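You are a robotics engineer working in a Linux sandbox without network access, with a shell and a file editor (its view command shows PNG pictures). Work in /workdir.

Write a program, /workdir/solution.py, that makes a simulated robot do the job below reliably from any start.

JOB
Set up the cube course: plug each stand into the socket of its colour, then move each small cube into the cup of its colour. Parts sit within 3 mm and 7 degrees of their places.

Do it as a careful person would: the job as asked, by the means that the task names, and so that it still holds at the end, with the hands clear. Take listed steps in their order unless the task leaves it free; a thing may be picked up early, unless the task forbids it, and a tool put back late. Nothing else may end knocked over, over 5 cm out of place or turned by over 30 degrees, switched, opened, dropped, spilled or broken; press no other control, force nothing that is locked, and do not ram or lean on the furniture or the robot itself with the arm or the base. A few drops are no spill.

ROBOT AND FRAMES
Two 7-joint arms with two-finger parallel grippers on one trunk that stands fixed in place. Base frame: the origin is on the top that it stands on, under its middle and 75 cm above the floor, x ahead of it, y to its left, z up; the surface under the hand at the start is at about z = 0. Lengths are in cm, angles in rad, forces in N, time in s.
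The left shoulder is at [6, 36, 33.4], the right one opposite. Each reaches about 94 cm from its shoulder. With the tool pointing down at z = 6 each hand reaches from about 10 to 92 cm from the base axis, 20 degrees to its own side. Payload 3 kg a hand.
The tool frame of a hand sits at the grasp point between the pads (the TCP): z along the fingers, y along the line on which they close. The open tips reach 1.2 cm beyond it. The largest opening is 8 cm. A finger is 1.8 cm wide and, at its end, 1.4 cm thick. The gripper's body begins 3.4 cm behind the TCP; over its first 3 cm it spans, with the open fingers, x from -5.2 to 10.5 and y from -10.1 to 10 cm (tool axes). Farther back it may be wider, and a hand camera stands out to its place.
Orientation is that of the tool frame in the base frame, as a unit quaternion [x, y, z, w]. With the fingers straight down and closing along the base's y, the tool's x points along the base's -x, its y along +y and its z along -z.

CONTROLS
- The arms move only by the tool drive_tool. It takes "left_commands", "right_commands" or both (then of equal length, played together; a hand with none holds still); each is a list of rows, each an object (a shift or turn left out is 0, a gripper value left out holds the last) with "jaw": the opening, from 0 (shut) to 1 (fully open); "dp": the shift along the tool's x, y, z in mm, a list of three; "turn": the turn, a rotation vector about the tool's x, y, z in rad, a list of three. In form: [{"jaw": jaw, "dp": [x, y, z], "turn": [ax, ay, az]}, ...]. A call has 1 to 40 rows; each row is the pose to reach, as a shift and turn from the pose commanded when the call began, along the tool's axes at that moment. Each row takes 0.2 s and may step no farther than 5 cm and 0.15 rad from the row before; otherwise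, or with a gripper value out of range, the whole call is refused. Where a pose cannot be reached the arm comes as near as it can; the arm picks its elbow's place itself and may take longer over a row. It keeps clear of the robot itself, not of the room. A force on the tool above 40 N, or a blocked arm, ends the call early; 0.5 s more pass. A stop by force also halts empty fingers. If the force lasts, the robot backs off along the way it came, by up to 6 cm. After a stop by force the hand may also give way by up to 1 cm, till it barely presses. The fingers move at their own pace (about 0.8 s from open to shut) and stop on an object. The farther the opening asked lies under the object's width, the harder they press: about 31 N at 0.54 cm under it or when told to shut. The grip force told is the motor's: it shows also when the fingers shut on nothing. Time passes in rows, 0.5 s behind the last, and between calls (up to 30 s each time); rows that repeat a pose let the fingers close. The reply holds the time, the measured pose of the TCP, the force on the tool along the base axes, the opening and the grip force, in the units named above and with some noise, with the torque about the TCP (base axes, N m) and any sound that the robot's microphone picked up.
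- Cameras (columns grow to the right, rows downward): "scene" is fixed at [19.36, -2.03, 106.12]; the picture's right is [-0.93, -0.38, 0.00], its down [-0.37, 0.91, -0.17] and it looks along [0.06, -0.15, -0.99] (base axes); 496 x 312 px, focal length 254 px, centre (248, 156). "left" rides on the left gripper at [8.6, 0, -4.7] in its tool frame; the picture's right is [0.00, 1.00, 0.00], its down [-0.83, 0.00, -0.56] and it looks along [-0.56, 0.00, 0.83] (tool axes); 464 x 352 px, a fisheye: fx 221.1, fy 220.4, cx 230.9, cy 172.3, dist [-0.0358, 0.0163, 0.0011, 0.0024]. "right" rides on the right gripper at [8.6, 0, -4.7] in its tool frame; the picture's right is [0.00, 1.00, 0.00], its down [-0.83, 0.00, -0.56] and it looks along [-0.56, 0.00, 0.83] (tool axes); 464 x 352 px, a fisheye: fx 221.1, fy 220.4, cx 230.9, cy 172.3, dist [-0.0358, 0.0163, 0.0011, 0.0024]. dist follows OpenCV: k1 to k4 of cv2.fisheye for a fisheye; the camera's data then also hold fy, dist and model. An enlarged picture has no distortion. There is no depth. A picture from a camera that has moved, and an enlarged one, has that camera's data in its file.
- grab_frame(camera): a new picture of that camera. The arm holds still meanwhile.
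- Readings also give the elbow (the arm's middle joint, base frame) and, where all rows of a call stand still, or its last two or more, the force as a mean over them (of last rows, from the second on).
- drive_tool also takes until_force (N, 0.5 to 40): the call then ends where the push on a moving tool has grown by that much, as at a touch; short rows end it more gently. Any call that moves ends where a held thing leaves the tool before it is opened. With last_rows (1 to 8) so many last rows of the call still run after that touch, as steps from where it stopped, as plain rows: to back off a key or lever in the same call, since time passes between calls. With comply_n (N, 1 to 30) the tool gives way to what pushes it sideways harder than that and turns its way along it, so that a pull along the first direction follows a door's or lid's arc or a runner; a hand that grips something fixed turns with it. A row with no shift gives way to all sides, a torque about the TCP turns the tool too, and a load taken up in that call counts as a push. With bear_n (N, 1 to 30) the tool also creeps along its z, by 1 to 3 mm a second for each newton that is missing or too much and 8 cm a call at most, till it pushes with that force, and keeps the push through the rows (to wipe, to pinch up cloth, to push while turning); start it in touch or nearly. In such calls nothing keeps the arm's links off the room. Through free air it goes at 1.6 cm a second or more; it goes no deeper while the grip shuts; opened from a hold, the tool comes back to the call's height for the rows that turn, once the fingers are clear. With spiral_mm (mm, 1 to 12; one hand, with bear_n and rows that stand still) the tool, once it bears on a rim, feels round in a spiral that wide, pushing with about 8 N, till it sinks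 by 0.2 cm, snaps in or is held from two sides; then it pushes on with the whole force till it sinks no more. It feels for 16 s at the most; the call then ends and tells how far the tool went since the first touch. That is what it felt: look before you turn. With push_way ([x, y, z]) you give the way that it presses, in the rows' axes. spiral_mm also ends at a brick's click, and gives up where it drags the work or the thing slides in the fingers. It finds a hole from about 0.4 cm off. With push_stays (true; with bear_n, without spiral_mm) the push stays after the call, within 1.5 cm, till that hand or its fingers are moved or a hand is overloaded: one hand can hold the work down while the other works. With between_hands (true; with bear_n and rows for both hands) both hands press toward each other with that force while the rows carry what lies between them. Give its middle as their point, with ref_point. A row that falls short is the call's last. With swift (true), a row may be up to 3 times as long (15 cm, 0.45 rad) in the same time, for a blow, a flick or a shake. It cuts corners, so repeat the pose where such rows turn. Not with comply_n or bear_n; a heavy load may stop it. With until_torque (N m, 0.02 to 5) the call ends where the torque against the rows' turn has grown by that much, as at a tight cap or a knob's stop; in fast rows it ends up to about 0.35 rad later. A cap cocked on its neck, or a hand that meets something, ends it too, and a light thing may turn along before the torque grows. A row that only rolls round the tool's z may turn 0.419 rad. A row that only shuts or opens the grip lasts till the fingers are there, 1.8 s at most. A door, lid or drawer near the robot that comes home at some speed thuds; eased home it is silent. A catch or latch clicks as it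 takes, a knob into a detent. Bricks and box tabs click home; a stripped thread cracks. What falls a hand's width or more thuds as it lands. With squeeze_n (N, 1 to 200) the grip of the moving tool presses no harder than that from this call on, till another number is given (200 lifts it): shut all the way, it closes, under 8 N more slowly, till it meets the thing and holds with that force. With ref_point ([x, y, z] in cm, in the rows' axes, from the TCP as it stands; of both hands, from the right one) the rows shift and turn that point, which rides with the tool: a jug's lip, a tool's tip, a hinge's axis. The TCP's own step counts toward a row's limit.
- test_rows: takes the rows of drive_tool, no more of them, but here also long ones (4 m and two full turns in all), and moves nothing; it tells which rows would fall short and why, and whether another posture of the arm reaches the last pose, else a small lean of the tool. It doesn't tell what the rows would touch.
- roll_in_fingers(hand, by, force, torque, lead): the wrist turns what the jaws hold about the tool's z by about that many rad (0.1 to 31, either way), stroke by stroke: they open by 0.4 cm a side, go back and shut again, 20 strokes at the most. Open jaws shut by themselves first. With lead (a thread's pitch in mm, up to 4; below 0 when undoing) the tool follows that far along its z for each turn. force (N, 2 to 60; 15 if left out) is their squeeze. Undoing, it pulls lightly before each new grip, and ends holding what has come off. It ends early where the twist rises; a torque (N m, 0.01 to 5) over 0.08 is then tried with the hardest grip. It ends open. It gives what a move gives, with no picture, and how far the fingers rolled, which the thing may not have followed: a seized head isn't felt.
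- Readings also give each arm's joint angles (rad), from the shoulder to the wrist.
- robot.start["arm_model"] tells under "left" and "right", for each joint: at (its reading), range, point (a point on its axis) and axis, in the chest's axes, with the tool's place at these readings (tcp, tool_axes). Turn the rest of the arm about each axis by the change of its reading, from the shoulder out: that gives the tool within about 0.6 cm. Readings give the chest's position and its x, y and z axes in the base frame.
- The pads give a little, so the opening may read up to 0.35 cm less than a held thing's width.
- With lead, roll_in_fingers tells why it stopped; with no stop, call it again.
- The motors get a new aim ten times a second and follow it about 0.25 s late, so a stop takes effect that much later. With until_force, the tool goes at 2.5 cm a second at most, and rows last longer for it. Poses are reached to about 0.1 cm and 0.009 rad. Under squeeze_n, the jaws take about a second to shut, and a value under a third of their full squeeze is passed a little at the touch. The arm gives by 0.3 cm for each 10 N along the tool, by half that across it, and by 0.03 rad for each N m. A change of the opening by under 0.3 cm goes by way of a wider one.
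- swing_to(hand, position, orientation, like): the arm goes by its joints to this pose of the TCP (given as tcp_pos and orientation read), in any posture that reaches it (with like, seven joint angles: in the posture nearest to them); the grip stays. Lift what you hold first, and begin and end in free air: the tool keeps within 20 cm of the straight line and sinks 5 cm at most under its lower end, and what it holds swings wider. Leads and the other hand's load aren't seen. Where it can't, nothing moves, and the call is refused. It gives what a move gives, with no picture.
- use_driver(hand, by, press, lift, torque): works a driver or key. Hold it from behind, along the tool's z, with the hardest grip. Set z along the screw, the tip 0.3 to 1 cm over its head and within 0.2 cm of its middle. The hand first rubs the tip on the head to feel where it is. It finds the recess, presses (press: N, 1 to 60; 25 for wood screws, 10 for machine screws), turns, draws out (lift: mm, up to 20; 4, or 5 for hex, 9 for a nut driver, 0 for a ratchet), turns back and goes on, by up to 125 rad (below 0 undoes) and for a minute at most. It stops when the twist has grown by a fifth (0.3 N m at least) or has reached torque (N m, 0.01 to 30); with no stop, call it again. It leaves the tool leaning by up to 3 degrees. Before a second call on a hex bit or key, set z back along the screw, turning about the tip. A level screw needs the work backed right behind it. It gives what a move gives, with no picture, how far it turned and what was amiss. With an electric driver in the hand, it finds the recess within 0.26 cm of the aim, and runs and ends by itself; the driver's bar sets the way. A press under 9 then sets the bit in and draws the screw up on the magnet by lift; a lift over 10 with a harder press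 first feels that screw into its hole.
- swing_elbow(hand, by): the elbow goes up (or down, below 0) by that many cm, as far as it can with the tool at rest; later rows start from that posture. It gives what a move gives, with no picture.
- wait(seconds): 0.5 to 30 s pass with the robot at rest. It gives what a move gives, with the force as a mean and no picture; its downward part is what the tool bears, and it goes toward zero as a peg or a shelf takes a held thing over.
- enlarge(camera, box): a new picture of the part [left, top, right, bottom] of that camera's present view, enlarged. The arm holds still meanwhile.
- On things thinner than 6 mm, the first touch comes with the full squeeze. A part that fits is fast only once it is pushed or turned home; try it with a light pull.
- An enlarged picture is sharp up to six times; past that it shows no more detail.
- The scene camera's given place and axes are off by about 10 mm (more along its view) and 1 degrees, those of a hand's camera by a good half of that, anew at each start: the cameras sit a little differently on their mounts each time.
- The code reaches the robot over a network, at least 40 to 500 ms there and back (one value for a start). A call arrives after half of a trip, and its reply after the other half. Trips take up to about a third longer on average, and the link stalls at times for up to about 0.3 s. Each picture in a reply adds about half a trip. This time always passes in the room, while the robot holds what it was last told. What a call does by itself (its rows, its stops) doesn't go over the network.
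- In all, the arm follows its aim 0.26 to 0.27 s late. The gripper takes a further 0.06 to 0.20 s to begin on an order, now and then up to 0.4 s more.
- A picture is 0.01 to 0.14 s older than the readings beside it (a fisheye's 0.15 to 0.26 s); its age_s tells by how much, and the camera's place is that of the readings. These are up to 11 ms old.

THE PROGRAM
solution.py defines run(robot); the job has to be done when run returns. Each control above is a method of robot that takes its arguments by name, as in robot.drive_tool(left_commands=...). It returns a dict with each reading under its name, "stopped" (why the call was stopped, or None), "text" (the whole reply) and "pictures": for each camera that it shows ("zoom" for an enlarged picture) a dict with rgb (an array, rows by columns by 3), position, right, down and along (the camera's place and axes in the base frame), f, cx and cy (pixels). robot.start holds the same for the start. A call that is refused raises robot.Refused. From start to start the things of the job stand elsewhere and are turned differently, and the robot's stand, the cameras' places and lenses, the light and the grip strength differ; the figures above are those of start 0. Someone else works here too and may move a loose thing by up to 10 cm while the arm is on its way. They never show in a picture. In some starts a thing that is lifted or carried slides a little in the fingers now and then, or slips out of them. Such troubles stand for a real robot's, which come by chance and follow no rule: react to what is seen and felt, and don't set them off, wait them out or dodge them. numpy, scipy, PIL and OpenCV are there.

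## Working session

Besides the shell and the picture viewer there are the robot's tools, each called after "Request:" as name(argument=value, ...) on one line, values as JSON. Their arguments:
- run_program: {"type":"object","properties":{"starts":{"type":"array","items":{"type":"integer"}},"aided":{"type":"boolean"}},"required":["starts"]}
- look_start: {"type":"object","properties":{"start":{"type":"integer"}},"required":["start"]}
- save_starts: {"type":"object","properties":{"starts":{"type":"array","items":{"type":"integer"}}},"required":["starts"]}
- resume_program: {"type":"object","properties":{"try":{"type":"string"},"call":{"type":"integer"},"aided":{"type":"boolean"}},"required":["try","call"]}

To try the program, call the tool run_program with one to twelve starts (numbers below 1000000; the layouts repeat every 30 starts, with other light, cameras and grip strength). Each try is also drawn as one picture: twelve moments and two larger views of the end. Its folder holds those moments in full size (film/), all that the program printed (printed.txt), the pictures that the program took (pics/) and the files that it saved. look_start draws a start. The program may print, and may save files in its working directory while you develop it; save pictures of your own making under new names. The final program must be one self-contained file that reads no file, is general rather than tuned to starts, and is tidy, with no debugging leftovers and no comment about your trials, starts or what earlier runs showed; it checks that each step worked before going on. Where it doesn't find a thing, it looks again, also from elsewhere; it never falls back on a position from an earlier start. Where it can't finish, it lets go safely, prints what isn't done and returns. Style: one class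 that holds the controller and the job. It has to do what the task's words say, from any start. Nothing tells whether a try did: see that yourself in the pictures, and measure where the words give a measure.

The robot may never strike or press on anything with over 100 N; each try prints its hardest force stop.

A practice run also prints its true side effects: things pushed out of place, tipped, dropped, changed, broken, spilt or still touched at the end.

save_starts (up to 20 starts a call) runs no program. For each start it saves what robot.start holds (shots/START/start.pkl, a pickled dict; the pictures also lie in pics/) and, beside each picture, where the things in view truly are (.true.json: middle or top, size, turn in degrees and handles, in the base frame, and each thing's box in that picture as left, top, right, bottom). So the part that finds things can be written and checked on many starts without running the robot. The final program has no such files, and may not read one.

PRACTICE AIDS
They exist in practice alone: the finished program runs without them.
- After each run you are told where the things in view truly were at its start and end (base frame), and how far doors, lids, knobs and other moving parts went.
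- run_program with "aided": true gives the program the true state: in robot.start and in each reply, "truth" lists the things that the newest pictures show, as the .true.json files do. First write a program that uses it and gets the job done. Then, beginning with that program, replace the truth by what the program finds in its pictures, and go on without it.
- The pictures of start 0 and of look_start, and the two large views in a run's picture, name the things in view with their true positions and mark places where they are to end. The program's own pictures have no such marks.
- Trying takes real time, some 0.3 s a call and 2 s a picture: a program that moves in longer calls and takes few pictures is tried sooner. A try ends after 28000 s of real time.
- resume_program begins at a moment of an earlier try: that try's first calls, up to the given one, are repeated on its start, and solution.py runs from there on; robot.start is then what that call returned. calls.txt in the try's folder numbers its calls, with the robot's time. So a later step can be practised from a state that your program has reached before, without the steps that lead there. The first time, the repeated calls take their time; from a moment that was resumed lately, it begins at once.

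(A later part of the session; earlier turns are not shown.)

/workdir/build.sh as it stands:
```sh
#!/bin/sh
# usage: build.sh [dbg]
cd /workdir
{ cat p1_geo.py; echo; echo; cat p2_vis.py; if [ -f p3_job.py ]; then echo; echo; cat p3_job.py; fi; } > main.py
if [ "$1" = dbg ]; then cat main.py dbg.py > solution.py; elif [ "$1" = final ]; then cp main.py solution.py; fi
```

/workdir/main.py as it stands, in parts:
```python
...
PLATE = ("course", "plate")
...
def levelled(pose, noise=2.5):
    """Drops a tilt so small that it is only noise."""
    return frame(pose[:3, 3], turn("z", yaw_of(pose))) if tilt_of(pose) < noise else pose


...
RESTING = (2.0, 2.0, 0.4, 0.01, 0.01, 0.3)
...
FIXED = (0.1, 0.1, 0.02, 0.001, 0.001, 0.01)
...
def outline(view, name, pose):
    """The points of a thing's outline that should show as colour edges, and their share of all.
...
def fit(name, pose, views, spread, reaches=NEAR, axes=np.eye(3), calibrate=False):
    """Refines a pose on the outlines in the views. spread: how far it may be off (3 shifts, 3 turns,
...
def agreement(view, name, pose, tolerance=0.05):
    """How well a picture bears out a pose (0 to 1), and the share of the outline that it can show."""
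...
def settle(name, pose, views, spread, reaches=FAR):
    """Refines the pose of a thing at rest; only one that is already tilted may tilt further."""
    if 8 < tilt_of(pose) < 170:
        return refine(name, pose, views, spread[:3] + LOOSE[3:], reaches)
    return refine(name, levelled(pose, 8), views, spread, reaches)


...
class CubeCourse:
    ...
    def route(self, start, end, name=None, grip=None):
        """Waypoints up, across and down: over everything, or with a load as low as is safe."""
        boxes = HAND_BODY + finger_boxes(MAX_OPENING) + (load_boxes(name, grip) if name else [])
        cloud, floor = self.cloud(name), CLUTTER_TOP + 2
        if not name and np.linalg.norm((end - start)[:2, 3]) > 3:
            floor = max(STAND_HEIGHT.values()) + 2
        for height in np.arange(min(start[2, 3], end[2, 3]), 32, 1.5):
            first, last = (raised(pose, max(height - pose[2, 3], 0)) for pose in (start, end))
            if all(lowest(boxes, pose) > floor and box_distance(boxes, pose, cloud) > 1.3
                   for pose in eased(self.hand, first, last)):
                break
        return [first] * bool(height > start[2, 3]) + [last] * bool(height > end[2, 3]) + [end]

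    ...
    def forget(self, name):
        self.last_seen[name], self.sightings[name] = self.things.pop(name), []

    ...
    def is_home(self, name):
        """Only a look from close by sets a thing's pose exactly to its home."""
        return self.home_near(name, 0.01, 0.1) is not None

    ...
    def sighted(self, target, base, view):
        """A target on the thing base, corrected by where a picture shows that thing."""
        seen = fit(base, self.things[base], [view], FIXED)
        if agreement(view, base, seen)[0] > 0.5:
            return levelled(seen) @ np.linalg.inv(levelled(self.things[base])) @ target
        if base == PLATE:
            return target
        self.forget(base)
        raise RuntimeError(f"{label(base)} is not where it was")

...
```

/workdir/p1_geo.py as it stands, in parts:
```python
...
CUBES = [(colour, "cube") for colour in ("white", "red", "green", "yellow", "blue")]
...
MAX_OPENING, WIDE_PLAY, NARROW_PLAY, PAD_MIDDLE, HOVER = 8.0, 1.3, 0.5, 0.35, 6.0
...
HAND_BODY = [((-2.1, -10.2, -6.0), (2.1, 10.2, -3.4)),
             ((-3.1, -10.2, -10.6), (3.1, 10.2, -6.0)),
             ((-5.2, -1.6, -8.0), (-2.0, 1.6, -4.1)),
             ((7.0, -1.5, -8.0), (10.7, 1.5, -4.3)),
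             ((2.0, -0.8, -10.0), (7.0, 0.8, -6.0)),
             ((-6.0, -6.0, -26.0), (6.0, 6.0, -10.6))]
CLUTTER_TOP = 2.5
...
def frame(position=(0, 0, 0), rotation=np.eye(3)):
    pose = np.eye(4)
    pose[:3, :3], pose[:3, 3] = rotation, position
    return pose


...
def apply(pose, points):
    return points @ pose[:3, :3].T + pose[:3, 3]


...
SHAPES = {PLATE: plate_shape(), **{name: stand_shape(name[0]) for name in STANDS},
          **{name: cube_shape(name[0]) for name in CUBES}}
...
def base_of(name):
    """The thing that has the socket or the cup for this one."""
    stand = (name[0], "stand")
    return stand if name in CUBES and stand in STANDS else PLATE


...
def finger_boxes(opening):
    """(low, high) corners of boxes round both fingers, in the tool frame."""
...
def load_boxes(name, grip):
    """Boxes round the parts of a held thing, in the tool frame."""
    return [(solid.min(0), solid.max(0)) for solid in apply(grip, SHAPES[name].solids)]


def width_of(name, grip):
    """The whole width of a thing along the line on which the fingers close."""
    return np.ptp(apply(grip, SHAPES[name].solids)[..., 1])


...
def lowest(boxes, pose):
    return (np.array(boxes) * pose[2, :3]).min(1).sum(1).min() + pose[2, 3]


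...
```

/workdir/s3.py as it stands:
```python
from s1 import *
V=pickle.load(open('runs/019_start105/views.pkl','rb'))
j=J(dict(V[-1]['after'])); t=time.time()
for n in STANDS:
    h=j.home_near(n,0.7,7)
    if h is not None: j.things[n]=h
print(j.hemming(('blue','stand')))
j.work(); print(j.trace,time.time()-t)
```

```bash
cd /workdir && for r in 022_start1 022_start44; do echo == $r; grep -v "test:" runs/$r/log.txt | cut -c1-190 | grep -E '^ *(>move|>pick|!!|>put|>release|grip|.*SOUND|track.*(LOST|MOVED)|>recover|<lower F|.*drive.* w [45]\.[0-9]+ .*)' | awk '!/drive/ || (!seen[prev]++) {print} /^ *>pick/{prev=NR}' | head -50; done
```

```text
== 022_start1
>move bs
 >pick plan(left c1.6 drop0.00 grip[ 0.   -0.   -0.35] pick [ 33.13 -12.29   7.92] y-136.1 t0.2 place [ 24.01 -27.5    9.26] y-143.0 t0.0)
  grip [-0.08 -0.   -0.31] change [-0.03 -0.    0.04] [-0.21 -0.08  2.39] score 0.96/0.89  | base [-0.02  0.01 -0.01] 0.03 score 0.82/0.93
  >release [ 23.99 -27.49   9.6 ] y-0.0 t0.0
>move ys
 >pick plan(left c14.3 drop0.00 grip[-0.12 -0.   -0.34] pick [ 40.54 -38.53   7.42] y-88.1 t10.1 place [ 28.47 -35.1    8.05] y180.0 t10.0)
  #80 drive t142  [ 40.59 -38.53   7.38] y-88.2 t10.2 F [0.5, 0.2, 0.0] w 4.72 j3 0.06  
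  grip [-0.23  0.02 -0.3 ] change [-0.09  0.02  0.01] [ 0.05 -0.43 -0.26] score 0.95/0.86 [ 1.16 -1.16] | base [-0.02 -0.05 -0.01] 0.08 score 0.78/0.64
  >release [ 28.4  -35.14   8.4 ] y0.1 t0.0
>move gs
 >pick plan(left c0.4 drop0.00 grip[ 0.    0.   -0.35] pick [ 40.31 -32.33   6.17] y-148.1 t0.4 place [ 28.41 -19.9    6.86] y-60.0 t0.0)
  grip [-0.    0.02 -0.47] change [-0.01  0.02 -0.01] [-0.11  0.18  2.4 ] score 0.96/0.95 [ 0.53  0.18 -0.3  -0.41] | base [ 0.01  0.04 -0.  ] 0.01 score 0.87/0.70
  >release [ 28.43 -19.86   7.21] y-0.0 t0.0
>move rs
 >pick plan(left c0.8 drop0.00 grip[-0.   -0.   -0.35] pick [ 41.76 -22.4    5.01] y172.2 t0.1 place [ 19.61 -19.9    5.66] y-70.0 t0.0)
  #119 drive t211  [ 41.82 -22.33   4.95] y172.7 t0.3 F [1.3, 0.3, 0.0] w 4.75 j3 0.36  
  grip [ 0.02  0.02 -0.37] change [0.11 0.02 0.05] [ 0.01 -0.25 -2.04] score 0.93/0.83 [ 0.62 -0.62] | base [ 0.04  0.11 -0.  ] 0.23 score 0.86/0.44
  >release [ 19.62 -19.8    6.01] y-179.8 t0.0
== 022_start44
>move bs
 >pick plan(left c1.8 drop0.00 grip[ 0.    0.   -0.35] pick [ 37.81 -16.59   8.62] y-53.5 t0.4 place [ 23.97 -17.5    9.3 ] y-143.0 t0.0)
  grip [-0.05 -0.07 -0.23] change [-0.04 -0.07  0.04] [-0.07 -0.01  3.  ] score 0.94/0.87  | base [-0.02  0.02 -0.01] 0.15 score 0.87/0.93
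  >release [ 23.95 -17.48   9.64] y-90.2 t0.0
>move ys
 >pick plan(left c3.1 drop0.00 grip[-0.18 -0.   -0.33] pick [ 37.89 -29.32   7.53] y-135.7 t15.0 place [ 28.43 -25.17   8.08] y135.0 t15.0)
  grip [-0.21 -0.04 -0.25] change [-0.09 -0.04  0.09] [-0.14 -1.46 -3.32] score 0.69/0.92 [ 0.53 -0.53] | base [ 0.05  0.09 -0.  ] 0.16 score 0.76/0.74
  <lower False
  grip [-0.14 -0.03 -0.3 ] change [ 0.07  0.01 -0.04] [-0.64  0.29 -2.5 ] score 0.78/0.92 [ 0.58 -0.58] | base [ 0.04  0.04 -0.  ] 0.17 score 0.76/0.72
  <lower False
  grip [-0.12 -0.   -0.32] change [ 0.01  0.02 -0.02] [-0.65 -2.86 -2.37] score 0.89/0.92 [ 0.49 -0.49] | base [ 0.06  0.01 -0.01] 0.12 score 0.75/0.73
  <lower False
  grip [-0.09 -0.03 -0.34] change [ 0.03 -0.02 -0.03] [-0.57 -1.04 -1.3 ] score 0.95/0.92 [ 0.47 -0.47] | base [ 0.04  0.06 -0.  ] 0.05 score 0.76/0.72
  <lower False
  grip [-0.1  -0.04 -0.33] change [-0.01 -0.01  0.01] [-0.67  0.18 -1.07] score 0.91/0.92 [ 0.83 -0.83] | base [-0.01 -0.03 -0.  ] 0.07 score 0.98/0.36
  >release [ 28.37 -25.13   8.44] y-180.0 t0.0
>move gs
 >pick plan(left c0.4 drop0.00 grip[ 0.    0.   -0.35] pick [ 37.76 -22.96   6.23] y-150.1 t0.5 place [28.38 -9.91  6.9 ] y-60.0 t0.0)
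  #128 drive t190  [ 37.81 -22.84   6.31] y-150.6 t0.0 F [1.0, -0.4, 2.2] w 5.45 j3 0.43  
  grip [-0.82 -0.24 -0.3 ] change [-0.77 -0.24  0.01] [-0.48  0.4   3.24] score 0.90/0.90 [ 0.58  0.1  -0.01 -0.68] | base [-0.07  0.02 -0.01] 0.02 score 0.92/0.64
  grip [-0.83 -0.29 -0.29] change [-0.01 -0.05  0.  ] [-0.47  0.11  1.07] score 0.93/0.84 [ 0.59  0.08  0.01 -0.68] | base [-0.06  0.01 -0.01] 0.05 score 0.92/0.63
  >release [28.32 -9.9   7.24] y-0.1 t0.0
>move rs
 >pick plan(left c0.5 drop0.00 grip[-0.   -0.   -0.35] pick [36.02 -6.59  4.4 ] y-156.2 t0.4 place [19.58 -9.9   5.7 ] y-70.0 t0.0)
  #153 drive t222  [35.95 -6.55  4.41] y-156.8 t0.3 F [0.5, -0.6, -0.2] w 5.32 j3 0.37  
  grip [ 0.02  0.02 -0.35] change [-0.08  0.02 -0.04] [-0.09 -0.17  4.59] score 0.75/0.97 [ 0.42 -0.42] | base [-0.02  0.03 -0.  ] 0.12 score 0.93/0.40
  grip [ 0.06 -0.03 -0.38] change [ 0.05 -0.06 -0.02] [-0.27  0.22  2.53] score 0.93/0.93 [ 0.46 -0.46] | base [-0.01  0.03 -0.  ] 0.18 score 0.90/0.40
  >release [19.59 -9.86  6.04] y179.8 t0.0
```

```bash
cd /workdir && python - <<'PY'
def edit(fn,pairs):
    s=open(fn).read()
    for a,b in pairs:
        assert s.count(a)==1,(a,s.count(a)); s=s.replace(a,b)
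    open(fn,'w').write(s)
edit('p3_job.py',[
('''        seen = fit(base, self.things[base], [view], FIXED)
        if agreement(view, base, seen)[0] > 0.5:
            return levelled(seen) @ np.linalg.inv(levelled(self.things[base])) @ target
        if base == PLATE:
            return target
        self.forget(base)
''','''        if base in self.things:
            seen = fit(base, self.things[base], [view], FIXED)
            if agreement(view, base, seen)[0] > 0.5:
                return levelled(seen) @ np.linalg.inv(levelled(self.things[base])) @ target
            if base == PLATE:
                return target
            self.forget(base)
'''),
])
PY
./build.sh; python - <<'PY'
import ast,re
src=open('/workdir/main.py').read(); t=ast.parse(src)
names=set()
for n in ast.walk(t):
    if isinstance(n,(ast.FunctionDef,ast.ClassDef)): names.add(n.name)
for n in t.body:
    if isinstance(n,ast.Assign):
        for x in ast.walk(n.targets[0]):
            if isinstance(x,ast.Name): names.add(x.id)
for n in sorted(names):
    c=len(re.findall(r'\b'+n+r'\b',src))
    if c<2: print('unused',n)
for i,l in enumerate(src.split('\n'),1):
    if len(l)>120: print(i,len(l),l)
print(len(src.split('\n')))
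PY
grep -n "#" main.py | grep -v -- "-----" | cut -c1-170; python -m pyflakes main.py 2>&1 | head
```

```text
unused __init__
unused run
749 123             pose = settle(name, pose, [seen for seen in views if outline(seen, name, pose).share > 0.3] or [view], RESTING)
959 126         bottom = lowest(HAND_BODY + finger_boxes(MAX_OPENING) + (load_boxes(self.held, self.grip) if self.held else []), tool)
1055 124         others = np.concatenate([apply(self.things[other], SHAPES[other].solids) for other in self.things if other != name])
1170 122             others[:0] = [cube for cube in CUBES if cube not in others and base_of(cube) in others and self.is_home(cube)]
1443
56:# A solid has eight corners: a ring of four below and the same ring above.
444:# How far (cm) from a predicted outline its edge is sought, pass by pass.
447:# How far a pose may be off before it is fitted: three shifts (cm) and three turns (rad).
467:    # Bright light bleaches a colour and shifts its hue; these two measures stay about the same.
477:    # In glare, yellow can't be told from the bench nor blue from the mat.
575:    # A change along the thing's own colour is mostly shading, unless the thing is white.
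805:# Views of the bench: the hand, the point that it faces and the twist of its wrist.
809:# Views of the plate for a calibration: distance, twist, lean and how far off the picture's middle it is.
811:# How a thing is offered to its socket or cup, one way after the other: shifted along x and y or,
812:# since a peg may be hidden behind its own cup, leant a little (degrees).
815:# Costs and tilts for laying down a stand that can't be stood up in one go; from both it settles on its side.
python3.13: No module named pyflakes
```

```bash
cd /workdir && python - <<'PY'
def edit(fn,pairs):
    s=open(fn).read()
    for a,b in pairs:
        assert s.count(a)==1,(a,s.count(a)); s=s.replace(a,b)
    open(fn,'w').write(s)
edit('p2_vis.py',[
('''            pose = settle(name, pose, [seen for seen in views if outline(seen, name, pose).share > 0.3] or [view], RESTING)
''','''            showing = [other for other in views if outline(other, name, pose).share > 0.3]
            pose = settle(name, pose, showing or [view], RESTING)
'''),
])
edit('p3_job.py',[
('''        bottom = lowest(HAND_BODY + finger_boxes(MAX_OPENING) + (load_boxes(self.held, self.grip) if self.held else []), tool)
        return frame(-sight * max(distance, (bottom - 14) / sight[2])) @ tool
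''','''        bottom = lowest(moving_boxes(self.held, self.grip), tool)
        return frame(-sight * max(distance, (bottom - 14) / sight[2])) @ tool
'''),
('''        boxes = HAND_BODY + finger_boxes(MAX_OPENING) + (load_boxes(name, grip) if name else [])
        cloud, floor = self.cloud(name), CLUTTER_TOP + 2
''','''        boxes, cloud, floor = moving_boxes(name, grip), self.cloud(name), CLUTTER_TOP + 2
'''),
('''        others = np.concatenate([apply(self.things[other], SHAPES[other].solids) for other in self.things if other != name])
''','''        others = np.concatenate([apply(place, SHAPES[other].solids)
                                 for other, place in self.things.items() if other != name])
'''),
('''            others[:0] = [cube for cube in CUBES if cube not in others and base_of(cube) in others and self.is_home(cube)]
''','''            others[:0] = [cube for cube in CUBES
                          if cube not in others and base_of(cube) in others and self.is_home(cube)]
'''),
])
edit('p1_geo.py',[
('''def width_of(name, grip):''','''def moving_boxes(name, grip):
    """Boxes round the open hand and round what it holds, if anything."""
    return HAND_BODY + finger_boxes(MAX_OPENING) + (load_boxes(name, grip) if name else [])


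def width_of(name, grip):'''),
])
PY
./build.sh dbg; export OMP_NUM_THREADS=1; python s3.py; awk 'length>120' main.py; grep -n -B1 -A1 "^$" main.py | awk 'BEGIN{n=0} /^[0-9]+:$/{n++; if(n>2) print "3 blank lines at",$0; next} {n=0}'
```

```text
[('green', 'stand')]
['gs~l0', 'bs~l0', 'gs', 'bs', 'wc~r0', 'wc', 'rc', 'gc', 'yc', 'bc'] 30.246731996536255
3 blank lines at 807:
3 blank lines at 808:
```

```bash
cd /workdir && python - <<'PY'
for f in ('p1_geo.py','p2_vis.py','p3_job.py'):
    s=open(f).read().rstrip('\n')+'\n'; open(f,'w').write(s)
PY
./build.sh dbg; sed -n 798,812p main.py; cp main.py main_v4.py
```

```text
    bare &= sample(taken, pixels) < 0.5
    room = cv2.distanceTransform(np.pad(bare, 1).astype(np.uint8), cv2.DIST_L2, 5)[1:-1, 1:-1] / per_cm
    spots = []
    while room.max() > 3.4 and len(spots) < 12:
        spots.append(points[np.unravel_index(room.argmax(), room.shape)])
        room[np.linalg.norm(points - spots[-1], axis=2) < 4] = 0
    return spots


# ---------------------------------------------------------------------------------- the job

# Views of the bench: the hand, the point that it faces and the twist of its wrist.
SURVEY = [("left", (48, -15), 20), ("left", (30, 0), 60), ("right", (45, -22), -40), ("right", (55, -48), -40)]
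FURTHER_VIEWS = [("left", (55, 10), 0), ("left", (20, -10), 0), ("right", (32, -55), 0), ("right", (66, -25), 0)]
HANDOVER = np.array([48.0, -12.0, 0.0])
```

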